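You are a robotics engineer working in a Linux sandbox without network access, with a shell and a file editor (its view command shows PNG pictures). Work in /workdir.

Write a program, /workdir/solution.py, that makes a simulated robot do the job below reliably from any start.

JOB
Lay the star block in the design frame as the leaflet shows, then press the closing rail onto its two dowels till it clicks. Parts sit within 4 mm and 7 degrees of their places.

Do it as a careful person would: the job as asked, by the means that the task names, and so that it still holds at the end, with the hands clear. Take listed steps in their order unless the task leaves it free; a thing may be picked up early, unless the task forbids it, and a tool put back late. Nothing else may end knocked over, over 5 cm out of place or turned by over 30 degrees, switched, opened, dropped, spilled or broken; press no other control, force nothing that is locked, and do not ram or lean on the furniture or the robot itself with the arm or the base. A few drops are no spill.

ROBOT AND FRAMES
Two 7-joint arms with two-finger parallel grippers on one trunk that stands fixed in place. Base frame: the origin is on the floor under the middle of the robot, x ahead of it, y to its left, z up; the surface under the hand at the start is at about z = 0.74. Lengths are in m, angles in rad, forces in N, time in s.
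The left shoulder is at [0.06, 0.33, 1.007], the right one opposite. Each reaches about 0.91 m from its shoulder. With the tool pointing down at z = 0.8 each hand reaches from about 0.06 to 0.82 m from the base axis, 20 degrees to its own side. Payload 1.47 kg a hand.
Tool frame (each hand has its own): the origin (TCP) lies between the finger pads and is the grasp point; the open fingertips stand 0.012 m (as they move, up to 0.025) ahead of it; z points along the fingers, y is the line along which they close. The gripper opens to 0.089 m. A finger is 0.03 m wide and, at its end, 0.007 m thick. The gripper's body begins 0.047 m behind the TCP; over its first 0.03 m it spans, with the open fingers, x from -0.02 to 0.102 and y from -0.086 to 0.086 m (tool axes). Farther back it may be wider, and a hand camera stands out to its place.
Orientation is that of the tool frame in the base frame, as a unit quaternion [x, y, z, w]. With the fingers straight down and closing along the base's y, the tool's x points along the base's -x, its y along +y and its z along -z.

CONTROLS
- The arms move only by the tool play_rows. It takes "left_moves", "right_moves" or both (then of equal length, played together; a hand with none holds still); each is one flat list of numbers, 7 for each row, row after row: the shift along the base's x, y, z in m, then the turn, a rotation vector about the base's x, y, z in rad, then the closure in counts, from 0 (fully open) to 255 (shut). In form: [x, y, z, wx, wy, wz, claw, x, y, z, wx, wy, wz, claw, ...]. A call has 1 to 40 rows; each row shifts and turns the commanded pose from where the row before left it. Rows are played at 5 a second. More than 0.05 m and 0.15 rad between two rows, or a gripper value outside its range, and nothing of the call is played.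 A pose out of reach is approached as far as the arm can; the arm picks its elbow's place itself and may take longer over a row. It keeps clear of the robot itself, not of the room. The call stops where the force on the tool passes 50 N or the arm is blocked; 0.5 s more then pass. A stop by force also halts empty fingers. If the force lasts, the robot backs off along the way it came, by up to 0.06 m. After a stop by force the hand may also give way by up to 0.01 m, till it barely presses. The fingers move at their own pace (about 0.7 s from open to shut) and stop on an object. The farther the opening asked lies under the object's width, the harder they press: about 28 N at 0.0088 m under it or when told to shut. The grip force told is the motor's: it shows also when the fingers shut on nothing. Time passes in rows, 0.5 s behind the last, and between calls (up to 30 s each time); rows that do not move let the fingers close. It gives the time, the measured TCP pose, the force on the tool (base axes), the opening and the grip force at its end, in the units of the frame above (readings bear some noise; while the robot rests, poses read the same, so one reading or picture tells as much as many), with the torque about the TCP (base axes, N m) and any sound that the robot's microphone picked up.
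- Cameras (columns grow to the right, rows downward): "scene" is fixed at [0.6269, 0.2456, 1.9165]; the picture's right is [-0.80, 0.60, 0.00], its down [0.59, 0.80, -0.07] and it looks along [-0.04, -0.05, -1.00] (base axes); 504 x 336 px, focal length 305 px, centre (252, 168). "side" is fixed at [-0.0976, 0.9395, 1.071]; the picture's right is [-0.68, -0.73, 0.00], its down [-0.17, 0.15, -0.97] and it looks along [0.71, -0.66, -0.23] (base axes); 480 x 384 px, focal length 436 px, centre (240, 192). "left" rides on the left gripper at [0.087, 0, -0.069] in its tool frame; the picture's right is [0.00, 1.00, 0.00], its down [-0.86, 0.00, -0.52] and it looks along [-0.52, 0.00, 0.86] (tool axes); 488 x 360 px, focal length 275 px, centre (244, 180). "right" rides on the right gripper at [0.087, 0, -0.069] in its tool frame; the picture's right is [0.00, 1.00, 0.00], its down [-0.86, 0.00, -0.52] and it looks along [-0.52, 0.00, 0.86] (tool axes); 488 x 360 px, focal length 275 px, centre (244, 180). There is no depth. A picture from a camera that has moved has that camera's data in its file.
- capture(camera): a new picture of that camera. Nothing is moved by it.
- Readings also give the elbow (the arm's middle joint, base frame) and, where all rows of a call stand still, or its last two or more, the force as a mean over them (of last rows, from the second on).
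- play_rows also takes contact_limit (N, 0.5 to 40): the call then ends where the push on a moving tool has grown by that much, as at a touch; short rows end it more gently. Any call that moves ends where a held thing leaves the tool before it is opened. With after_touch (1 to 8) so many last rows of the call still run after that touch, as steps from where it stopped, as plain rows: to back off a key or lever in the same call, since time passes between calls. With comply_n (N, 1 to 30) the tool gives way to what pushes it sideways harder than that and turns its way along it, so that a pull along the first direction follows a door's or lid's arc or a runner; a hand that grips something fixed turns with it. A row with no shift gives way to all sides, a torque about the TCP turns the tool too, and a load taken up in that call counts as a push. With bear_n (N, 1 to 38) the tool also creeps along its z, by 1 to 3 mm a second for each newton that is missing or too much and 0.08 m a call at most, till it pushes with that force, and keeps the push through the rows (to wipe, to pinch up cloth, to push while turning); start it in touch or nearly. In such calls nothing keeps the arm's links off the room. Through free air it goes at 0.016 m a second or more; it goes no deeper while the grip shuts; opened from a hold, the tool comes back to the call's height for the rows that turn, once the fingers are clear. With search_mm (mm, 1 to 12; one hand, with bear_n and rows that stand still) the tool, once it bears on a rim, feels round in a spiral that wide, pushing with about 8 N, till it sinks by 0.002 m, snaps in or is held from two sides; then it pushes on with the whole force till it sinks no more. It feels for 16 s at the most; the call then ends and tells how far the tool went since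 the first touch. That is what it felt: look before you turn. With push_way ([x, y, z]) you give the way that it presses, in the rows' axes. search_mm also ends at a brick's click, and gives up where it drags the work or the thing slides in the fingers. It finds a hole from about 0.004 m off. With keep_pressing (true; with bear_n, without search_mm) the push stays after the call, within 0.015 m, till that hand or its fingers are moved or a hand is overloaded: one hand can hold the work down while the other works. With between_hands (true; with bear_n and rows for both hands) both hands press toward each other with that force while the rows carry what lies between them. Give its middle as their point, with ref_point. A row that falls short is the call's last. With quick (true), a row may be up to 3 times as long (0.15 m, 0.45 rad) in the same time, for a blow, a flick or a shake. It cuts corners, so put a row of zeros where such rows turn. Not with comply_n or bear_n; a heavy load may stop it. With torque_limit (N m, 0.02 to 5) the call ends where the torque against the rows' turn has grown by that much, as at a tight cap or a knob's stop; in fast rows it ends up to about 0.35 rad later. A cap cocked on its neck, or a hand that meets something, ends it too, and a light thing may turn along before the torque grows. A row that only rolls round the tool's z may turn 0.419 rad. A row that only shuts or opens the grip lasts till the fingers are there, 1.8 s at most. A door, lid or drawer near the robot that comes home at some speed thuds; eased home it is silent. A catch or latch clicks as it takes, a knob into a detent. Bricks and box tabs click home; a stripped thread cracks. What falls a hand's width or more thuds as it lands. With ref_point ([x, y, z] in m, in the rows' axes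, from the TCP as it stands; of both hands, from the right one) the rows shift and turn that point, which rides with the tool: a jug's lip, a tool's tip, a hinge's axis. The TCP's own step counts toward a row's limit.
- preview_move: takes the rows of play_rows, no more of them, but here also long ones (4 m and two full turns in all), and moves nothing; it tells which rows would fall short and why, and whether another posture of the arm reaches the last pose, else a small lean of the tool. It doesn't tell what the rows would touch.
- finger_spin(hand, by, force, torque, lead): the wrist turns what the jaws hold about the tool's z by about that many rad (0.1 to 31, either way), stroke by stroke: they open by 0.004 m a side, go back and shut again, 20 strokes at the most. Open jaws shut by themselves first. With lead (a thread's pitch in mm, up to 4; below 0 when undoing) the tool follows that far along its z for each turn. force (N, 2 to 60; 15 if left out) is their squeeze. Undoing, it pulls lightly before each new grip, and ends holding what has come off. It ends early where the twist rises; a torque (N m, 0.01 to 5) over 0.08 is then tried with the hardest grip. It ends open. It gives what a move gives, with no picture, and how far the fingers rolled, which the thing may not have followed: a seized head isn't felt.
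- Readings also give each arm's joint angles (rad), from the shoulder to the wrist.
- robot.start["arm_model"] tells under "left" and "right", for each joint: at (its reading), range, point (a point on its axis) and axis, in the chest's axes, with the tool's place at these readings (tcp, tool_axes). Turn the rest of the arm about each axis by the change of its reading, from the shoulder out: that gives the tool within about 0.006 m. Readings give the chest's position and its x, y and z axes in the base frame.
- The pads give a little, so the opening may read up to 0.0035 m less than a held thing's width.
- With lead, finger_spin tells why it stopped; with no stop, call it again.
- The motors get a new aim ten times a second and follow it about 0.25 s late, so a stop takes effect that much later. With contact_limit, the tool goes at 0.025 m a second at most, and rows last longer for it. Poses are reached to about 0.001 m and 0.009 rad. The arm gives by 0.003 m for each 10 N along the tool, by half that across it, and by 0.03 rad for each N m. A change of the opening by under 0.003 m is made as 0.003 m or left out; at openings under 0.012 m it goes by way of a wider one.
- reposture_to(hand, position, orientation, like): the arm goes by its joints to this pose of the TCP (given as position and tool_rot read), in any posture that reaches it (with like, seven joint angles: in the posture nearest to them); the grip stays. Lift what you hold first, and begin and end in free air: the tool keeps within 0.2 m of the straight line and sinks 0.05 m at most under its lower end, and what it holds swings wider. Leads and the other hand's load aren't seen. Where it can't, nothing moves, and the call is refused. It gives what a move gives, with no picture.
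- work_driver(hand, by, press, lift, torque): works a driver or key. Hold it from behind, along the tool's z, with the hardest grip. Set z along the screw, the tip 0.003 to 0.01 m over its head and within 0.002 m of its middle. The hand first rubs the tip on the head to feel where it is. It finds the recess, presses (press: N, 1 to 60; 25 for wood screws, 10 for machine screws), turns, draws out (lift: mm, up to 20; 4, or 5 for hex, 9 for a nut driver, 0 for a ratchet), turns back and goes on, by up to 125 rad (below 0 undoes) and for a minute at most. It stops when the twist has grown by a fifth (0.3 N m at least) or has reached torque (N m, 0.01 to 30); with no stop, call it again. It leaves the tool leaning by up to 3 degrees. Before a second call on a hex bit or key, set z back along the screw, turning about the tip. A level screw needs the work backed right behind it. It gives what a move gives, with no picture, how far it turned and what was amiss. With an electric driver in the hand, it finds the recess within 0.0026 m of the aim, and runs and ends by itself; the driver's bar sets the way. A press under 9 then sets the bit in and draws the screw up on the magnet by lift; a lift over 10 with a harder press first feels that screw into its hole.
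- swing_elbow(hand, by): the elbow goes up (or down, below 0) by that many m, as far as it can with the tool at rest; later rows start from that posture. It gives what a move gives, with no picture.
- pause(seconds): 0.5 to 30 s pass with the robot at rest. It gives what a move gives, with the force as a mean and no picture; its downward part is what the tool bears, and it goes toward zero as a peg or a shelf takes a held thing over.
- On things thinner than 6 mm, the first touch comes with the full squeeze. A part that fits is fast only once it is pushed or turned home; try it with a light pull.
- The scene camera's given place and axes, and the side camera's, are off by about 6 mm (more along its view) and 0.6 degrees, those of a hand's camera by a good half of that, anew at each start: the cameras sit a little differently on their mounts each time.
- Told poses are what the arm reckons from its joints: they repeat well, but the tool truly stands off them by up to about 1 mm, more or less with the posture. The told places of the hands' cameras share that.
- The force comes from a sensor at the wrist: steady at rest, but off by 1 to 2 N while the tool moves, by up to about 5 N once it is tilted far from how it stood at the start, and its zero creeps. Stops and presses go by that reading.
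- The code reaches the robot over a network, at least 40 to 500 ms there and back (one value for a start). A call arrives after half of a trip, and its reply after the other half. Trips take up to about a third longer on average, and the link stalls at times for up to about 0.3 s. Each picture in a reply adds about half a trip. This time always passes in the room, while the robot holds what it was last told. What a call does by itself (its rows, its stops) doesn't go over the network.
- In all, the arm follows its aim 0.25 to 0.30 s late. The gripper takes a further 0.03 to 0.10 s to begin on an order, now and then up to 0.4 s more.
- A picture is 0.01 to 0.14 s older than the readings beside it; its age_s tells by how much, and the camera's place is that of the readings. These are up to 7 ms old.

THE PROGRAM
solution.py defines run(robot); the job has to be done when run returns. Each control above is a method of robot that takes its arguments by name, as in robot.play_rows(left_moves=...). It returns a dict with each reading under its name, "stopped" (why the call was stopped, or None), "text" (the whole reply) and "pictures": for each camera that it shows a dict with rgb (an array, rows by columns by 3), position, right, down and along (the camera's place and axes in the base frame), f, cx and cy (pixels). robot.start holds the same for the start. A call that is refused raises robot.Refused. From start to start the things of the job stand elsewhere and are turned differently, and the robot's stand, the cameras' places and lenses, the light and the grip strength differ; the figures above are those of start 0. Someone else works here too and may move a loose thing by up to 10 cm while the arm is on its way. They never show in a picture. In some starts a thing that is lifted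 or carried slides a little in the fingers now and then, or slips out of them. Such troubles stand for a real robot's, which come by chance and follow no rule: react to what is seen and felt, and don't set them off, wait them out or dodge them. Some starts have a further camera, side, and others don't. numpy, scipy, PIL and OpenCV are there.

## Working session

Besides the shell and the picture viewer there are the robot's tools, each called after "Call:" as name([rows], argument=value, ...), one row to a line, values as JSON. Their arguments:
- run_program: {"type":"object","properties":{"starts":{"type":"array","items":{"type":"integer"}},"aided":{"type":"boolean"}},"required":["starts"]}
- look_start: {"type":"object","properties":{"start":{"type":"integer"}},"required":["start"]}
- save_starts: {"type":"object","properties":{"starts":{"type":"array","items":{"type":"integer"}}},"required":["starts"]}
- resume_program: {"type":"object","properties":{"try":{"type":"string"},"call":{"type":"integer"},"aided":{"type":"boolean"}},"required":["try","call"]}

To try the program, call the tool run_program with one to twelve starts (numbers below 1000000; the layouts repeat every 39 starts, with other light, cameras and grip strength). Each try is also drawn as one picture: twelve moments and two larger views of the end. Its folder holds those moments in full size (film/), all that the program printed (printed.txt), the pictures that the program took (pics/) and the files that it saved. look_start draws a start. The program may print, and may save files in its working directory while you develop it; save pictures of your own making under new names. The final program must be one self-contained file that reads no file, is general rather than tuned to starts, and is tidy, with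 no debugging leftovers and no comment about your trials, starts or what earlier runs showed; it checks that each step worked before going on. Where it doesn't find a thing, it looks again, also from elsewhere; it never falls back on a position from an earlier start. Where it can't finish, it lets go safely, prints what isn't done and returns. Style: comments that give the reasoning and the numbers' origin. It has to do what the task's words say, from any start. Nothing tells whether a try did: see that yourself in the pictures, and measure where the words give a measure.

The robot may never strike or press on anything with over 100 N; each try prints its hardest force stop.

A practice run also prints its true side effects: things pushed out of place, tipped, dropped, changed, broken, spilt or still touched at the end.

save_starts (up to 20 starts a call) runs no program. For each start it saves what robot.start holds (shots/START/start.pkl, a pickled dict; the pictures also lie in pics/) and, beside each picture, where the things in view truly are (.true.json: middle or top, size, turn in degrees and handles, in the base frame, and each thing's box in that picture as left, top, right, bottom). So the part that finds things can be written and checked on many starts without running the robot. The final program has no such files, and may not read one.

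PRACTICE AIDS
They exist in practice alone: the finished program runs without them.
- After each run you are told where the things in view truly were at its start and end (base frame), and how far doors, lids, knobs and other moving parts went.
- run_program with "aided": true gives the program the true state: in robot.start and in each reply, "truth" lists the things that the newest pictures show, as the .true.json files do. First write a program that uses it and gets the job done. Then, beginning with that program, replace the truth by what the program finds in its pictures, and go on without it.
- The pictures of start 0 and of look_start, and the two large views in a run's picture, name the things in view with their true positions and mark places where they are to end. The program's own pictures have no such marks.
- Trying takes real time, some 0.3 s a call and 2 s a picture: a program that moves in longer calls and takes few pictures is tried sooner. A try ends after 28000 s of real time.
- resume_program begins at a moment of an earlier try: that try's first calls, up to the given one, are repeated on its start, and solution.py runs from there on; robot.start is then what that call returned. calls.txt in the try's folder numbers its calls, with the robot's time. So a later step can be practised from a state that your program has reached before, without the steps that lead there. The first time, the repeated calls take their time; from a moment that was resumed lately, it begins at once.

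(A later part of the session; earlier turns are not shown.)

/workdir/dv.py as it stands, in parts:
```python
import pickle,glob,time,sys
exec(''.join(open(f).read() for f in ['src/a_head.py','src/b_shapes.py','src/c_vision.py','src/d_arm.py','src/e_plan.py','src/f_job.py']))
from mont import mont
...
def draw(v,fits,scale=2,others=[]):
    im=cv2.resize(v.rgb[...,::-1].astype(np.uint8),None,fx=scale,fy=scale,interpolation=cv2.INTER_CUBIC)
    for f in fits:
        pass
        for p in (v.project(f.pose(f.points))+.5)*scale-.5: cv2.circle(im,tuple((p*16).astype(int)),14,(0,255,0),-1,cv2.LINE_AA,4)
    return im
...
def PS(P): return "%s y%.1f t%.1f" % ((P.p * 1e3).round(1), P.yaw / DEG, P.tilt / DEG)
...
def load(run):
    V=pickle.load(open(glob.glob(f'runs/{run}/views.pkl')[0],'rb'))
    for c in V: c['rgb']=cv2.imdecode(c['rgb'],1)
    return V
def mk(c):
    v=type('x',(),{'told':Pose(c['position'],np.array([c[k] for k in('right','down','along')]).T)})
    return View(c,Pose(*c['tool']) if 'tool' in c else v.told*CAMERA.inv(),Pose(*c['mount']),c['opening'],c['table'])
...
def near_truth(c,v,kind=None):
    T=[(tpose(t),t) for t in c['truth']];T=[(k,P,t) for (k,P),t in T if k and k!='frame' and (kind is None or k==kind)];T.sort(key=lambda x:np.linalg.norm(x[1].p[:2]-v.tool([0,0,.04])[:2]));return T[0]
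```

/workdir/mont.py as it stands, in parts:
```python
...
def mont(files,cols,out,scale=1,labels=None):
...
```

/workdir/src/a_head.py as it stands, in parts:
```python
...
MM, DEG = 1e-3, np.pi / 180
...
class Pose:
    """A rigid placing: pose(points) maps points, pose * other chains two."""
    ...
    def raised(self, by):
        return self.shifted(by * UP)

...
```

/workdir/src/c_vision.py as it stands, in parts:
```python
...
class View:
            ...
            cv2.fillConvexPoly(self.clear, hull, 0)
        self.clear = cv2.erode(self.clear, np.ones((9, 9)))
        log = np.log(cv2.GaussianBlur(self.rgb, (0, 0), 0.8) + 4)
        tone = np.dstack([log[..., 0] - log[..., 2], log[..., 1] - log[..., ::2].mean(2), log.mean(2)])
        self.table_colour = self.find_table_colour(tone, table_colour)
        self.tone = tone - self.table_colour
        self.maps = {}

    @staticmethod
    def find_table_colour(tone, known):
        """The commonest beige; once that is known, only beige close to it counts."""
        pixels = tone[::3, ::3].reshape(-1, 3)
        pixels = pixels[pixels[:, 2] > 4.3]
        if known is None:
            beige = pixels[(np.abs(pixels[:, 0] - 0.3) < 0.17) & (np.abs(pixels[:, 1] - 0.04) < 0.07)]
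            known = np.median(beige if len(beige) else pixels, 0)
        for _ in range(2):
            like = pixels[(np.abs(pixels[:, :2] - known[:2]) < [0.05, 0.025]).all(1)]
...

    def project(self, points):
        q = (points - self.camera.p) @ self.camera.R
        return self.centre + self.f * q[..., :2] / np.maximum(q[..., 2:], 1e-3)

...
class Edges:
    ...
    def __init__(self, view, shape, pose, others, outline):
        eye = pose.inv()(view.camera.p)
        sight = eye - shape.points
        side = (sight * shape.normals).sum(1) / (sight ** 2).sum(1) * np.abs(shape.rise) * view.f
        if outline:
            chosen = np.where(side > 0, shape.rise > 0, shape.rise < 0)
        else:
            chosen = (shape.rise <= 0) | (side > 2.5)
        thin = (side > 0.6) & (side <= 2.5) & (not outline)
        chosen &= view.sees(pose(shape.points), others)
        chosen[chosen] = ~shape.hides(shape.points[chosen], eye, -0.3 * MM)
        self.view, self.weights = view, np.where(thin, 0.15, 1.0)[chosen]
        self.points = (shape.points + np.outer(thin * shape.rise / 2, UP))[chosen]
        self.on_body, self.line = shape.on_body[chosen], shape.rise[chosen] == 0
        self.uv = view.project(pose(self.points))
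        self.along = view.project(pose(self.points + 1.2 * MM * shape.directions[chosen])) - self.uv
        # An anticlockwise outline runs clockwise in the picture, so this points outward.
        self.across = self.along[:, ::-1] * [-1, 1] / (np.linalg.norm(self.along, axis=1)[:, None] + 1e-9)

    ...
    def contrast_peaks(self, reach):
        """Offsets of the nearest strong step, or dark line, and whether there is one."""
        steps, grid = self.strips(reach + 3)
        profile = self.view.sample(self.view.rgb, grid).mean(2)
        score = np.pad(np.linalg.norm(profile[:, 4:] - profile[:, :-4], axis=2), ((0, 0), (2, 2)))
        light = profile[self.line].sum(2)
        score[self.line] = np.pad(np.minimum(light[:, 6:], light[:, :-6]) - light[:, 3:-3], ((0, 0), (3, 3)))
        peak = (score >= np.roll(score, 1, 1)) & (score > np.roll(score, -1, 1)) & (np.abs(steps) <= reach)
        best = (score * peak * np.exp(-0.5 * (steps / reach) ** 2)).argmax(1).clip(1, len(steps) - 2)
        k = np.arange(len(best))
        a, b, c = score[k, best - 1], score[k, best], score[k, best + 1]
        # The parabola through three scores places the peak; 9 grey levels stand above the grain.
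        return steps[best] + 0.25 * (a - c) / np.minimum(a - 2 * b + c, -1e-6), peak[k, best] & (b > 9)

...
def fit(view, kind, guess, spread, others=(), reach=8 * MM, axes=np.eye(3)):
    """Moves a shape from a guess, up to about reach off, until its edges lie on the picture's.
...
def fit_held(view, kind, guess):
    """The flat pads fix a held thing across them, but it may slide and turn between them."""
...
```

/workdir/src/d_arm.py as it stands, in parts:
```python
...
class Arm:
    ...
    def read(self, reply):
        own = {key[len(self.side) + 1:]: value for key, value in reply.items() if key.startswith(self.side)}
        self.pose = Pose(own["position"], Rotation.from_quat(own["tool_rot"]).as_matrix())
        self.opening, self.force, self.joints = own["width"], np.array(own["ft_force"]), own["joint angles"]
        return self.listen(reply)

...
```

View /workdir/v/a.png

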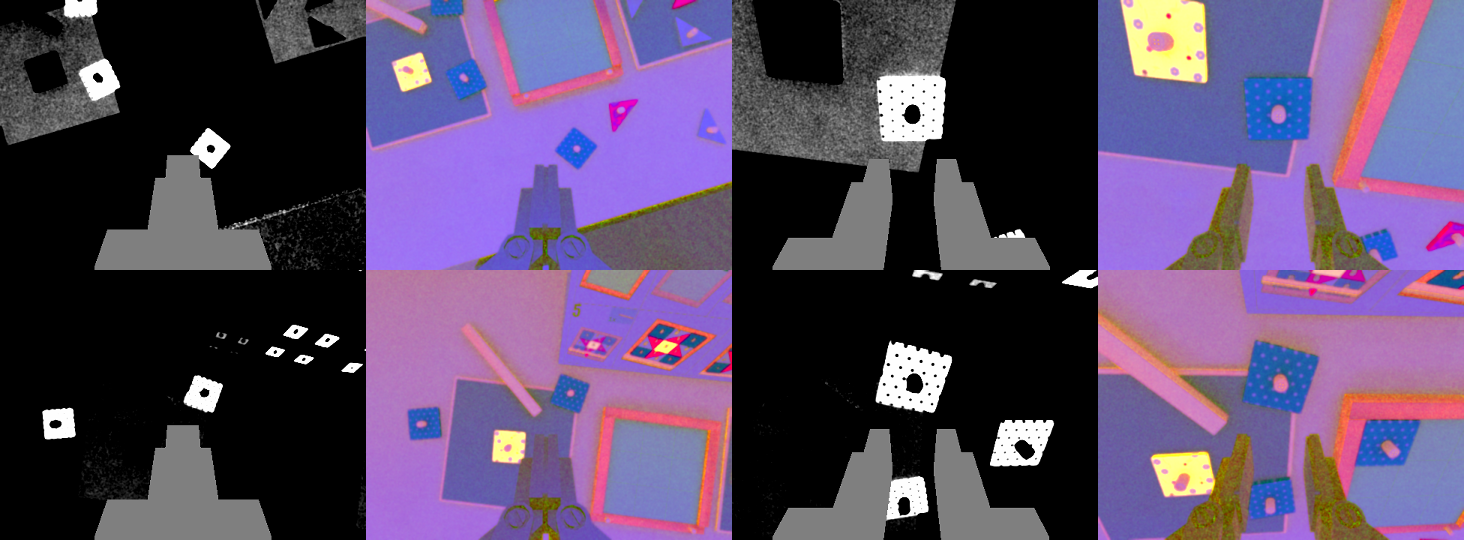

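```bash
cd /workdir && cat > sb.sh <<'E'
#!/bin/bash
# sb.sh run [before] : context of setbacks
grep -B${2:-5} SETBACK runs/$1/log.txt | grep -v find_things | cut -c1-${3:-135} | sed 's/ out 0.00 col 0.00 mark 0.00//; s/  */ /g'
E
chmod +x sb.sh; awk '$1>333 && $1<339' runs/010_start1/log.txt | cut -c1-150; awk '$1>745 && $1<756' runs/010_start1/log.txt | cut -c1-150;  awk '$1>819 && $1<834' runs/010_start1/log.txt | cut -c1-150; awk '$1>880 && $1<896' runs/010_start1/log.txt | cut -c1-150
```

```text
 335.2   move right [298.8 -93.1 807.9] y116.8 t14.6 err [-0.5 -0.1  0.5] 0.2 w 29.7
 335.2   look 74 right
 335.2      fit_loose white [295.3 -85.6 737.8] y-122.4 t2.8 sup 0.88 out 1.00 col 0.98 mark 1.00 share 0.84 n 64
 338.7   feel TOUCH [ 0.5 -0.8 -0.3] F [0.3 0.4 0. ] w 29.7
 338.7 SETBACK the fingers met something on their way to the white part
 338.7 FREE
 745.8   move left [584.8 219.1 831.5] y-106.0 t15.2 err [ 0.  -0.3  0.3] 0.2 w 14.0
 745.8   look 158 left
 745.8      fit_held red [583.6 216.3 793.6] y89.5 t1.3 sup 0.85 out 0.87 col 1.00 mark 0.69 share 0.50 n 67
 751.1 SETBACK stopped in row 23 (left hand): the held thing left the tool; the commanded pose is now the measured one
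 751.1 FREE
 753.7   move left [714.4 330.2 918.5] y71.5 t13.8 err [-0.9 -0.1  0.5] 0.0 w 5.9
 753.7   look 159 left
 753.7      find_things [blue [539.4 360.6 750.6] y8.8 t4.4 sup 0.73 out 0.90 col 0.96 mark 0.92 share 1.00 n 117]
 753.7      find_things [red [686.4 354.7 747. ] y-119.4 t2.6 sup 0.92 out 1.00 col 1.00 mark 1.00 share 1.00 n 84]
 753.7 INSPECT
 820.3   move left [538.4 176.6 913.3] y-17.8 t20.0 err [-0.1  0.4  0.7] 0.3 w 88.8
 820.3   look 174 left
 820.3      fit_frame frame [569.7 166.2 759. ] y-90.7 t0.1 sup 0.50 out 0.00 col 0.00 mark 0.00 share 0.34 n 301
 820.3      fit white [645.3 180.  759. ] y179.2 t0.2 sup 0.97 out 1.00 col 1.00 mark 1.00 share 1.00 n 85
 820.3   CHECK 5 True [ 1.8 -2.3  0. ] y-0.0 t0.0
 820.3      find_things [blue [632.5 229.1 761.1] y-1.1 t1.2 sup 0.92 out 0.86 col 0.94 mark 1.00 share 1.00 n 98, blue [631.5 102.2 762.4] y-0.6 t1.7
 820.3      find_things [yellow [569.5 167.  759.2] y-0.3 t1.9 sup 0.88 out 0.90 col 0.92 mark 1.00 share 1.00 n 92]
 820.3      find_things [red [620.1 152.2 772.1] y-0.7 t7.5 sup 0.86 out 0.90 col 1.00 mark 1.00 share 1.00 n 81, red [556.2 117.3 772.9] y-89.1 t12.7
 820.3      find_things [white [582.2  88.6 760.2] y88.9 t0.9 sup 0.95 out 1.00 col 1.00 mark 1.00 share 1.00 n 86, white [644.9 179.7 760.4] y179.1 t
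 820.3 LAY 6 white loose wrrrwb
 824.5   move left [351.7 378.3 860.6] y-31.6 t20.5 err [-0.4 -0.   0.1] 0.2 w 30.5
 824.5   look 175 left
 824.5      find_things [white [372.9 358.4 742.2] y-0.9 t3.2 sup 0.97 out 0.81 col 1.00 mark 0.46 share 1.00 n 81]
 827.7 SETBACK the left hand fell short of its aim
 827.7 FREE
 827.7 INSPECT
 830.7 SETBACK the left hand fell short of its aim
 830.7 FREE
 830.7 INSPECT
 833.4   move left [568.4 201.1 913.3] y-87.8 t20.0 err [-0.2  0.4 -0.5] 0.4 w 88.8
 833.4   look 176 left
 833.4      fit_frame frame [570.1 166.6 759. ] y-90.8 t0.0 sup 0.58 out 0.00 col 0.00 mark 0.00 share 0.33 n 270
 833.4      fit blue [633.1 101.5 759.1] y-90.9 t0.2 sup 0.89 out 0.91 col 0.95 mark 1.00 share 1.00 n 97
 833.4   CHECK 0 True [ 0.1 -0.1  0. ] y-0.2 t0.0
 833.4      fit blue [504.3 103.1 759.5] y-90.9 t0.5 sup 0.87 out 0.81 col 0.96 mark 1.00 share 1.00 n 78
 833.4   CHECK 1 True [ 0.2 -0.9  0. ] y-0.1 t0.0
 833.4      fit white [582.8  88.4 758.9] y89.1 t0.4 sup 0.95 out 1.00 col 1.00 mark 1.00 share 1.00 n 66
 833.4   CHECK 2 True [-0.7 -0.6  0. ] y-0.1 t0.0
 833.4      fit red [556.1 116.9 759.4] y-90.6 t0.5 sup 0.86 out 0.96 col 1.00 mark 1.00 share 1.00 n 81
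 833.4   CHECK 3 True [-1.1 -0.1  0. ] y0.2 t0.0
 833.4      fit red [620.9 151.3 759.2] y-1.8 t0.8 sup 0.70 out 0.99 col 1.00 mark 1.00 share 1.00 n 79
 833.4   CHECK 4 True [ 0.2 -0.6  0. ] y-1.0 t0.0
 833.4      fit white [645.9 180.3 758.8] y179.3 t0.2 sup 0.87 out 0.97 col 1.00 mark 1.00 share 1.00 n 87
 833.4   CHECK 5 True [ 1.6 -2.4  0. ] y0.0 t0.0
 833.4      fit yellow [570.1 167.4 759.1] y-90.5 t0.6 sup 0.91 out 0.89 col 0.91 mark 1.00 share 1.00 n 92
 833.4   CHECK 8 True [-1.6 -0.   0. ] y0.3 t0.0
 833.4      fit blue [633.6 230.2 759.1] y-91.1 t0.3 sup 0.93 out 0.88 col 0.96 mark 1.00 share 1.00 n 97
 833.4   CHECK 9 True [-2.  -1.3  0. ] y-0.3 t0.0
 833.4      find_things [blue [632.9 101.6 759.4] y-0.9 t0.3 sup 0.89 out 0.96 col 0.94 mark 1.00 share 1.00 n 97, blue [633.  229.6 760.6] y-1.2 t0.7
 833.4      find_things [yellow [570.1 167.4 759.3] y-0.4 t1.3 sup 0.91 out 0.89 col 0.92 mark 1.00 share 1.00 n 92]
 833.4      find_things [red [619.8 151.6 770.3] y-1.4 t8.6 sup 0.88 out 0.96 col 1.00 mark 1.00 share 1.00 n 81, red [554.9 117.  768. ] y-91.1 t8.6 
 833.4      find_things [white [582.8  88.4 758.8] y89.0 t1.1 sup 0.96 out 1.00 col 1.00 mark 1.00 share 1.00 n 81, white [645.8 180.4 759.5] y179.3 t
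 833.4 LAY 6 white loose wrrwbr
 881.3   move right [384.9  77.4 831.7] y35.9 t15.0 err [ 0.4  0.  -1.2] 0.5 w 14.0
 881.3   look 187 right
 881.3      fit_held red [389.2  79.2 795.5] y171.2 t3.7 sup 0.76 out 0.91 col 1.00 mark 0.92 share 0.30 n 64
 883.3   move right [517.7 180.4 830.2] y43.9 t11.0 err [-0.2  0.3  0.2] 0.4 w 14.0
 883.3   look 188 right
 883.3      fit_held red [519.7 182.5 796.8] y179.3 t1.0 sup 0.74 out 0.91 col 0.99 mark 0.97 share 0.30 n 68
 883.3      fit frame [569.9 166.5 758.9] y-91.0 t0.2 sup 0.37 out 0.00 col 0.00 mark 0.00 share 0.25 n 121
 884.8   move right [517.6 181.  806.9] y43.9 t10.2 err [ 0.  -0.1  0.1] 0.3 w 14.0
 884.8   look 189 right
 884.8      fit_held red [519.4 182.2 773. ] y178.7 t0.8 sup 0.85 out 0.91 col 1.00 mark 1.00 share 0.30 n 67
 884.8      fit frame [573.  166.3 759.1] y-90.9 t0.1 sup 0.49 out 0.00 col 0.00 mark 0.00 share 0.22 n 105
 886.2   move right [520.3 180.6 807. ] y44.1 t10.8 err [ 0.3  0.4 -0. ] 0.3 w 14.0
 886.2   look 190 right
 886.2      fit_held red [522.5 181.7 772.4] y179.5 t1.9 sup 0.80 out 0.89 col 1.00 mark 0.99 share 0.30 n 57
 886.2      fit frame [569.4 166.6 759.7] y-90.8 t0.0 sup 0.29 out 0.00 col 0.00 mark 0.00 share 0.22 n 108
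 886.2 SETBACK the design frame is not where it was
 886.2 FREE
 887.6   move right [520.6 181.  830. ] y44.2 t10.6 err [-0.4 -0.3 -0.1] 0.0 w 14.0
 891.1 SETBACK the right hand fell short of its aim
 891.1 FREE
 892.4   move right [449.1 334.5 829.9] y44.1 t11.8 err [-0.1  0.1 -0. ] 0.1 w 14.0
 894.9 SETBACK the right hand fell short of its aim
 894.9 FREE
```

```bash
cd /workdir && ./sb.sh 010_start14 7
```

```text
 254.2 fit_held white [628.3 141.9 772. ] y-91.1 t2.1 sup 0.85 out 0.98 col 0.99 mark 1.00 share 0.38 n 52
 254.2 fit frame [644.1 65. 758.8] y-1.7 t0.3 sup 0.82 share 0.45 n 172
 255.8 move left [627.4 148.3 807.1] y-77.1 t34.3 err [0.9 0.3 0. ] 0.5 w 14.1
 255.8 look 57 left
 255.8 fit_held white [629.6 140.3 771.9] y-92.1 t0.2 sup 0.85 out 0.98 col 0.99 mark 1.00 share 0.38 n 52
 255.8 fit frame [644.1 65.2 758.7] y-1.7 t0.3 sup 0.82 share 0.47 n 171
 258.6 feel TOUCH [-0. -0.3 6.9] F [ 0. -0.1 0.1] w 14.1
 258.6 SETBACK the white part does not go into its place
--
 329.5 feel TOUCH [ 0. -0.1 4.9] F [-0.3 -0.7 0.3] w 14.1
 331.5 feel free [-0.3 1. -0.3] F [-0.4 -0.6 -0.1] w 14.1
 334.6 move right [645.3 -0.3 883.7] y-41.5 t9.2 err [-0.3 -0.2 0.5] 0.0 w 21.5
 334.6 look 72 right
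 334.6 fit frame [645.2 64.8 758.9] y-1.4 t0.3 sup 0.75 share 0.33 n 248
 334.6 fit white [656.2 -9.8 759. ] y88.5 t0.1 sup 0.92 out 1.00 col 1.00 mark 1.00 share 1.00 n 87
 334.6 CHECK 6 False 
 334.6 SETBACK the white part is not seen to lie in its place
--
 391.2 feel TOUCH [-0. -0.2 5.2] F [-0.2 -0.1 0.3] w 14.1
 393.1 feel free [-0.2 0.3 -0.2] F [-0.3 -0.4 0.1] w 14.1
 396.1 move left [623.3 23.1 885.8] y-44.3 t5.2 err [0.1 0.2 1. ] 0.0 w 21.5
 396.1 look 86 left
 396.1 fit frame [644.5 65.7 758.8] y-1.6 t0.1 sup 0.70 share 0.37 n 229
 396.1 fit red [628.1 17.2 758.7] y-91.0 t0.2 sup 0.88 out 1.00 col 1.00 mark 1.00 share 1.00 n 87
 396.1 CHECK 7 False 
 396.1 SETBACK the red part is not seen to lie in its place
--
 466.0 feel TOUCH [ 0.8 -0.4 4.1] F [ 0. -0.5 0. ] w 14.1
 468.1 feel free [-0.8 1. -0.9] F [ 0.1 -0.1 -0.3] w 14.1
 470.9 move left [572.2 5.7 886.8] y-16.8 t4.2 err [-0.4 -0.1 0.6] 0.4 w 20.7
 470.9 look 105 left
 470.9 fit frame [644.8 65.4 758.9] y-1.6 t0.1 sup 0.72 share 0.22 n 149
 470.9 fit blue [578.5 5.4 759.5] y-1.8 t0.1 sup 0.89 out 0.87 col 0.93 mark 1.00 share 1.00 n 98
 470.9 CHECK 10 False 
 470.9 SETBACK the blue part is not seen to lie in its place
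--
 731.7 fit frame [643.9 65.9 758.4] y-1.7 t0.1 sup 0.70 share 0.00 n 77
 733.8 feel TOUCH [ 0.4 -0.1 16.8] F [-0.3 -0.1 0. ] w 20.0
 735.1 move left [535.4 2.4 808.5] y-91.7 t0.4 err [-0.1 0.5 -0.6] 0.4 w 20.0
 735.1 look 167 left
 735.1 fit_held rail [537.6 69.4 774.5] y-91.9 t0.3 sup 0.97 out 1.00 col 1.00 mark 1.00 share 0.63 n 31
 735.1 fit frame [643.9 66.1 758.6] y-1.6 t0.1 sup 0.76 share 0.00 n 77
 737.3 feel TOUCH [-0. 0.6 16.8] F [-0.1 0.1 0. ] w 20.0
 737.3 SETBACK the rail part does not go into its place
--
 788.3 fit frame [643.9 66.1 757.7] y-1.7 t0.2 sup 0.86 share 0.00 n 63
 790.5 feel TOUCH [ 0.1 -0.4 17. ] F [0.1 0.1 0. ] w 20.0
 791.8 move left [536. 26.9 806.7] y-91.6 t1.3 err [-0.6 -0.1 -0.2] 0.5 w 20.0
 791.8 look 182 left
 791.8 fit_held rail [536.8 69.2 774.3] y88.3 t0.2 sup 0.96 out 1.00 col 1.00 mark 1.00 share 0.75 n 38
 791.8 fit frame [643.9 66.1 757.7] y-1.8 t0.1 sup 0.69 share 0.00 n 65
 794.0 feel TOUCH [ 0.1 0.1 16.8] F [-0.3 -0.4 0.2] w 20.0
 794.0 SETBACK the rail part does not go into its place
--
 821.1 PICK rail right cost 1.1 pitch 0 twist 42>44 slant 0 [455.8 24.2 745.6] y88.9 t13.0 to [538.3 68.5 758.8] y88.4 t0.0
 824.1 move right [442.8 87.4 809. ] y88.9 t13.0 err [ 0.8 -1. 0.3] 0.1 w 35.5
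 824.1 look 186 right
 824.1 fit_loose rail [452.8 22. 739.8] y88.9 t0.9 sup 0.93 out 1.00 col 1.00 mark 1.00 share 0.91 n 72
 824.1 SETBACK the rail part has moved
--
 851.8 PICK rail right cost 1.5 pitch 15 twist 45>46 slant 0 [455.9 21.4 743.8] y88.7 t11.7 to [538.3 68.5 758.8] y88.4 t0.0
 854.7 move right [443.4 49.6 808.5] y90.3 t20.5 err [-0.4 -0.5 -0. ] 0.1 w 35.5
 854.7 look 191 right
 854.7 fit_loose rail [452.3 21. 748.9] y88.8 t2.8 sup 0.81 out 1.00 col 1.00 mark 1.00 share 0.74 n 61
 854.7 SETBACK the rail part has moved
--
 892.1 fit frame [643.9 66.2 758.4] y-1.7 t0.1 sup 0.74 share 0.00 n 77
 895.7 feel TOUCH [ 0.5 -2.3 6.3] F [ 0.4 -0.2 0.5] w 20.0
 898.5 move left [536.3 2.6 884.8] y-91.6 t0.3 err [0.3 0.1 0.4] 0.0 w 27.4
 898.5 look 201 left
 898.5 fit frame [643.4 66.1 757.7] y-1.6 t0.1 sup 0.61 share 0.00 n 219
 898.5 fit rail [538.6 65.7 758.1] y88.4 t0.4 sup 0.85 out 0.91 col 1.00 mark 0.50 share 1.00 n 75
 898.5 CHECK 13 False 
 898.5 SETBACK the rail part is not seen to lie in its place
```

```bash
cd /workdir && c(){ awk -v a=$2 -v b=$3 '$1>a && $1<b' runs/$1/log.txt | grep -v -E "find_things|look" | cut -c1-135 | sed 's/ out 0.00 col 0.00 mark 0.00//; s/  */ /g'; }; grep -E "MOUNT|PICK" runs/010_start14/log.txt | cut -c1-140; c 010_start14 222 246;echo; c 010_start14 700 726; grep -E "press|SOUND" runs/010_start14/log.txt; grep CHECK runs/010_start14/log.txt | tail -14 | sed 's/  */ /g' | cut -d' ' -f 4-10 | tr '\n' ';'
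```

```text
  54.4 MOUNT [ 2.4 -0.5 -2.7] [-0.1  0.2  0.1] [645.1  64.8 758.9] y-1.4 t0.0 worst 0.8 4
  54.4 MOUNT [ 2.3 -0.5 -2.7] [-0.2  0.2  0.1] [645.1  64.8 758.9] y-1.4 t0.0 worst 0.8 4
  76.9 MOUNT [-0.8  0.6 -2.7] [ 0.   0.  -0.1] [643.9  65.6 758.8] y-1.6 t0.0 worst 0.6 4
  76.9 MOUNT [-0.8  0.6 -2.7] [ 0.   0.  -0.1] [643.9  65.6 758.8] y-1.6 t0.0 worst 0.6 4
  80.9 PICK blue left cost 0.0 pitch 5 twist -3>1 slant 0 [620.1 483.6 749.4] y27.2 t1.8 to [709.8 127.7 758.8] y-1.6 t0.0
 111.5 PICK blue right cost 0.1 pitch 15 twist 9>1 slant 0 [441.7 234.1 741.1] y34.6 t0.9 to [706.2  -0.2 758.8] y-1.6 t0.0
 134.9 PICK white right cost 0.3 pitch 25 twist 8>-3 slant 0 [ 646.5 -129.9  751.9] y176.5 t1.1 to [721.5  76.6 758.8] y178.4 t0.0
 159.0 PICK red right cost 0.3 pitch 25 twist 53>28 slant 0 [ 616.8 -238.4  750.3] y1.5 t0.4 to [694.4  50.9 758.8] y-1.6 t0.0
 184.1 PICK red right cost 0.3 pitch 25 twist -21>7 slant 0 [ 828.9 -228.6  741.2] y31.7 t1.4 to [659.3 116.  758.8] y88.4 t0.0
 218.8 PICK white left cost 0.3 pitch 25 twist -31>-59 slant 0 [ 533.8 -207.9  750.8] y-94.7 t2.6 to [633.7 143.1 758.8] y-91.6 t0.0
 276.8 PICK white left cost 0.3 pitch 15 twist 35>47 slant 0 [ 472.  -293.3  746.1] y-142.3 t12.2 to [633.7 143.1 758.8] y-91.6 t0.0
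 308.6 PICK white right cost 0.3 pitch 15 twist 87>-75 slant 0 [403.7  74.  742.9] y-88.3 t0.8 to [655.7 -12.  758.8] y88.4 t0.0
 351.9 PICK red left cost 0.1 pitch 15 twist -27>-27 slant 0 [658.6 112.8 769.1] y88.1 t8.0 to [659.3 116.  758.8] y88.4 t0.0
 375.9 PICK red left cost 0.1 pitch 5 twist -30>-18 slant 0 [ 485.  -108.9  744.5] y-120.9 t8.1 to [630.1  15.1 758.8] y-91.6 t0.0
 402.5 PICK yellow left cost 0.0 pitch 5 twist -9>8 slant 0 [645.7 367.8 749.2] y9.6 t1.0 to [644.7  65.5 758.8] y-1.6 t0.0
 426.5 PICK blue left cost 0.0 pitch 5 twist 12>4 slant 0 [667.5 275.7 748.8] y22.1 t1.0 to [583.2 131.3 758.8] y-1.6 t0.0
 449.4 PICK blue left cost 0.0 pitch 5 twist -22>16 slant 0 [471.7 356.7 740.9] y-2.8 t0.5 to [579.6   3.3 758.8] y-1.6 t0.0
 490.2 PICK blue right cost 0.0 pitch 5 twist 41>41 slant 0 [579.4   4.6 760.4] y-1.3 t1.5 to [579.6   3.3 758.8] y-1.6 t0.0
 514.3 PICK red right cost 0.2 pitch 15 twist 76>-24 slant 0 [ 705.5 -339.2  748.7] y-119.8 t1.5 to [595.   80.1 758.8] y178.4 t0.0
 540.2 PICK white right cost 0.3 pitch 15 twist 0>-54 slant 0 [ 600.1 -370.1  746.3] y11.9 t17.7 to [567.9  54.5 758.8] y-1.6 t0.0
 589.8 PICK red right cost 0.1 pitch 15 twist 5>6 slant 0 [596.6  80.9 768.5] y177.8 t3.2 to [595.   80.1 758.8] y178.4 t0.0
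 656.5 PICK white right cost 0.4 pitch 25 twist 22>21 slant 0 [567.6  53.2 761.6] y-1.0 t0.9 to [567.9  54.5 758.8] y-1.6 t0.0
 702.5 PICK rail left cost 1.3 pitch 0 twist 87>-57 slant 0 [734.6 379.2 749.8] y96.7 t0.8 to [538.3  68.5 758.8] y-91.6 t0.0
 760.4 PICK rail left cost 1.1 pitch 0 twist -50>-59 slant 0 [451.7  22.  741.7] y88.8 t1.9 to [538.3  68.5 758.8] y88.4 t0.0
 821.1 PICK rail right cost 1.1 pitch 0 twist 42>44 slant 0 [455.8  24.2 745.6] y88.9 t13.0 to [538.3  68.5 758.8] y88.4 t0.0
 851.8 PICK rail right cost 1.5 pitch 15 twist 45>46 slant 0 [455.9  21.4 743.8] y88.7 t11.7 to [538.3  68.5 758.8] y88.4 t0.0
 878.0 PICK rail left cost 1.8 pitch 0 twist -48>-57 slant 0 [452.3  21.9 742.2] y88.6 t1.9 to [538.3  68.5 758.8] y88.4 t0.0
 224.6 feel free [-0.6 -0.1 -1.1] F [0. 0.1 0. ] w 29.6
 227.7 move left [ 532.6 -204.5 831.4] y-79.7 t25.1 err [0.2 0.7 0.2] 0.4 w 14.1
 227.7 fit_held white [ 533.8 -208.4 795.1] y-94.6 t0.9 sup 0.78 out 1.00 col 0.99 mark 1.00 share 0.41 n 52
 230.8 move left [628.1 147. 830.5] y-77.0 t25.9 err [ 0.2 -0.1 0. ] 0.3 w 14.1
 230.8 fit_held white [629.6 142. 794.5] y-91.5 t0.3 sup 0.81 out 1.00 col 0.99 mark 1.00 share 0.41 n 52
 230.8 fit frame [644.2 65.4 758.9] y-1.6 t0.3 sup 0.85 share 0.45 n 184
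 232.4 move left [628.4 146.9 808.2] y-76.9 t25.8 err [-0.6 0.5 -0.1] 0.2 w 14.1
 232.4 fit_held white [629. 142.3 772.4] y-91.5 t0.7 sup 0.79 out 0.96 col 1.00 mark 1.00 share 0.40 n 52
 232.4 fit frame [644. 65.4 758.8] y-1.6 t0.3 sup 0.83 share 0.40 n 162
 235.4 feel TOUCH [ 0.5 -1. 6.7] F [-0.1 0. -0.1] w 14.1
 236.7 move left [628.2 147.2 807.7] y-76.8 t26.2 err [0. 0.8 0.3] 0.5 w 14.1
 236.7 fit_held white [629.1 143. 772. ] y-91.7 t1.8 sup 0.81 out 1.00 col 1.00 mark 1.00 share 0.40 n 53
 236.7 fit frame [644. 65.4 759.1] y-1.6 t0.3 sup 0.84 share 0.41 n 163
 238.2 move left [628.2 147.8 807.9] y-76.7 t28.1 err [-0. 0.2 0. ] 0.2 w 14.1
 238.2 fit_held white [629.2 142.3 771.8] y-91.6 t0.6 sup 0.83 out 0.98 col 1.00 mark 1.00 share 0.40 n 52
 238.2 fit frame [644.2 65.5 758.7] y-1.6 t0.3 sup 0.83 share 0.41 n 163
 241.0 feel TOUCH [-0.4 -0.4 6.6] F [ 0.2 -0.2 0. ] w 14.1
 242.4 move left [629.8 148. 807.6] y-76.7 t28.4 err [0.1 0.2 0.5] 0.3 w 14.1
 242.4 fit_held white [630.6 142.9 771.6] y-91.3 t2.5 sup 0.83 out 1.00 col 0.99 mark 1.00 share 0.39 n 52
 242.4 fit frame [644.1 65.3 759. ] y-1.6 t0.3 sup 0.84 share 0.42 n 163
 243.9 move left [629.6 148.2 808.2] y-76.9 t30.7 err [ 0.1 -0. -0.1] 0.4 w 14.1
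 243.9 fit_held white [631. 141.4 771.9] y-91.4 t0.5 sup 0.81 out 0.96 col 0.99 mark 1.00 share 0.39 n 52
 243.9 fit frame [644. 65.1 759. ] y-1.6 t0.3 sup 0.84 share 0.44 n 164

 702.5 move left [731.4 444.2 870.5] y97.0 t3.8 err [ 0.6 -0.9 0.6] 0.3 w 35.9
 702.5 PICK rail left cost 1.3 pitch 0 twist 87>-57 slant 0 [734.6 379.2 749.8] y96.7 t0.8 to [538.3 68.5 758.8] y-91.6 t0.0
 704.7 move left [727.7 443.2 813.4] y96.7 t0.8 err [ 0.4 0.5 -0.5] 0.3 w 35.9
 704.7 fit_loose rail [734.6 378.8 750.7] y96.7 t0.6 sup 0.99 out 1.00 col 1.00 mark 1.00 share 0.87 n 62
 708.0 feel free [-0.3 0.3 0.4] F [-0.2 0.1 0.1] w 35.9
 710.6 move left [726.8 443.6 827.4] y96.3 t0.2 err [-0.5 -0.3 -0.2] 0.3 w 20.0
 710.6 fit_held rail [733.5 378.4 793.3] y96.6 t0.4 sup 0.96 out 1.00 col 0.98 mark 1.00 share 0.62 n 30
 716.8 move left [536.2 3.2 828.4] y-91.8 t0.4 err [0.1 0.9 0.5] 0.2 w 20.0
 716.8 fit_held rail [538.6 70.3 794.4] y-91.9 t0.4 sup 0.95 out 1.00 col 1.00 mark 1.00 share 0.63 n 31
 716.8 fit frame [641.7 66.3 758. ] y-1.5 t0.2 sup 0.83 share 0.00 n 113
 718.4 move left [534.1 3.4 808.3] y-91.6 t0.3 err [0.6 0.3 0.5] 0.2 w 20.0
 718.4 fit_held rail [536.3 69.7 774.8] y-91.3 t0.1 sup 0.98 out 1.00 col 1.00 mark 1.00 share 0.63 n 31
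 718.4 fit frame [643.9 66.2 758. ] y-1.6 t0.2 sup 0.67 share 0.00 n 77
 719.9 move left [536.2 3.7 807.7] y-91.7 t0.5 err [ 0.4 -0. -0. ] 0.4 w 20.0
 719.9 fit_held rail [538.4 70.3 774.1] y-91.8 t0.5 sup 0.97 out 1.00 col 1.00 mark 1.00 share 0.63 n 30
 719.9 fit frame [643.9 66.3 758.4] y-1.6 t0.2 sup 0.71 share 0.00 n 77
 721.9 feel TOUCH [ 0.4 0.2 16.6] F [-0.4 0.3 0.2] w 20.0
 723.2 move left [536.3 3.5 808.8] y-91.6 t0.5 err [-0.6 0.1 0.3] 0.3 w 20.0
 723.2 fit_held rail [537.7 70.4 775. ] y-91.4 t0.2 sup 0.98 out 1.00 col 1.00 mark 1.00 share 0.63 n 31
 723.2 fit frame [643.9 66.4 758.2] y-1.7 t0.2 sup 0.70 share 0.00 n 78
 725.5 feel TOUCH [ 0. -0.6 16.8] F [-0.1 0.2 0.1] w 20.0
 915.8   press F [-3.1  0.8  7.5] [538.8  68.4 800.4]
 917.1   press F [-3.6  0.8 10.8] [538.8  68.4 800.3]
 918.4   press F [-5.   2.3 14.7] [538.7  68.4 800.3]
 919.7   press F [-3.5  1.5 15.7] [538.7  68.3 800.2]
 921.0 SOUND heard: snap
 921.0   press F [-3.1  0.2 17.3] [538.6  68.4 799.1]
0 True [-1.7 0. 0. ] y-0.3;1 True [-0.7 -0.9 0. ] y0.1;2 True [-0. 0.6 0. ] y-0.1;3 True [ 0.6 -0.8 0. ];4 True [1. 1.3 0. ] y-0.3;5 True [-0.7 -0.6 0. ] y-0.2;6 True [1.5 0.7 0. ] y-0.1;7 True [-0.1 -0.4 0. ] y-0.4;8 True [-0. -0.6 0. ] y-0.1;9 True [-0.1 0.1 0. ] y-0.4;10 True [-0.5 -1. 0. ] y0.1;11 True [1.8 1.6 0. ] y0.4;12 True [-1.2 -0.6 0. ] y0.6;13 True [-0.1 0.4 0. ] y-0.1;
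```

```bash
cd /workdir && python3 - <<'E'
s=open('src/c_vision.py').read()
a=s.index('    @staticmethod\n    def find_table_colour');b=s.index('    def project(')
s=s[:a]+'''    def find_table_colour(self, tone, known):
        """At first the commonest colour of the picture's brighter half; later only what is close to that."""
        pixels = tone[::3, ::3][self.clear[::3, ::3] > 0]
        if known is None:
            pixels = pixels[pixels[:, 2] > np.median(pixels[:, 2])]
            known = max(pixels[::40], key=lambda p: (np.abs(pixels[:, :2] - p[:2]) < [0.03, 0.015]).all(1).sum())
        for _ in range(2):
            like = pixels[(np.abs(pixels - known) < [0.05, 0.025, 0.6]).all(1)]
            if len(like) > 600:
                known = np.r_[np.median(like[:, :2], 0), np.percentile(like[:, 2], 60)]
        return known

'''+s[b:]
s=s.replace('''        self.on_body, self.line = shape.on_body[chosen], shape.rise[chosen] == 0
''','''        self.on_body, self.on_top, self.line = shape.on_body[chosen], shape.rise[chosen] < 0, shape.rise[chosen] == 0
''')
s=s.replace('''        light = profile[self.line].sum(2)
''','''        # A top face ends where its own colour is left, not at a neighbour's edge across a dark gap.
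        unlike = np.linalg.norm(profile[self.on_top] - profile[self.on_top, :4].mean(1, keepdims=True), axis=2)
        score[self.on_top, 2:-2] = unlike[:, 4:] - unlike[:, :-4]
        light = profile[self.line].sum(2)
''')
open('src/c_vision.py','w').write(s)
E
cat > u9.py <<'E'
exec(open('dv.py').read())
V=load('010_start14');ims=[]
for i in (159,163,200,201,202,204):
    c=V[i];v=mk(c);k,P,t=near_truth(c,v,'rail');P=P.raised(-.008)
    f=fit_held(v,k,v.tool*Pose(*c['held'])) if c['load'] else fit(v,k,P,(5,5,.7,1,1,8),reach=5*MM)
    print(i,f,'true',PS(P));ims.append(draw(v,[f],1))
mont(ims,3,'v/a.png')
E
python3 u9.py
```

```text
159 rail [733.4 378.6 793.3] y96.6 t0.0 sup 0.91 out 1.00 col 0.99 mark 1.00 share 0.62 n 30 true [734. 378. 791.] y-83.0 t0.0
163 rail [537.7  70.3 775.1] y-91.4 t0.4 sup 0.98 out 1.00 col 1.00 mark 1.00 share 0.63 n 31 true [537.  70. 774.] y89.0 t0.0
200 rail [537.9  70.  774. ] y88.4 t0.6 sup 0.98 out 1.00 col 1.00 mark 1.00 share 0.62 n 30 true [538.  70. 773.] y88.0 t0.0
201 rail [538.6  65.9 760.7] y88.3 t0.9 sup 0.90 out 0.96 col 1.00 mark 0.90 share 1.00 n 75 true [539.  68. 760.] y89.0 t0.0
202 rail [538.5  68.  760.3] y88.4 t0.4 sup 0.86 out 0.98 col 1.00 mark 0.00 share 0.79 n 75 true [539.  68. 760.] y89.0 t0.0
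204 rail [537.7  68.8 758.8] y88.4 t1.3 sup 0.88 out 0.94 col 1.00 mark 1.00 share 1.00 n 99 true [539.  68. 759.] y89.0 t0.0
```

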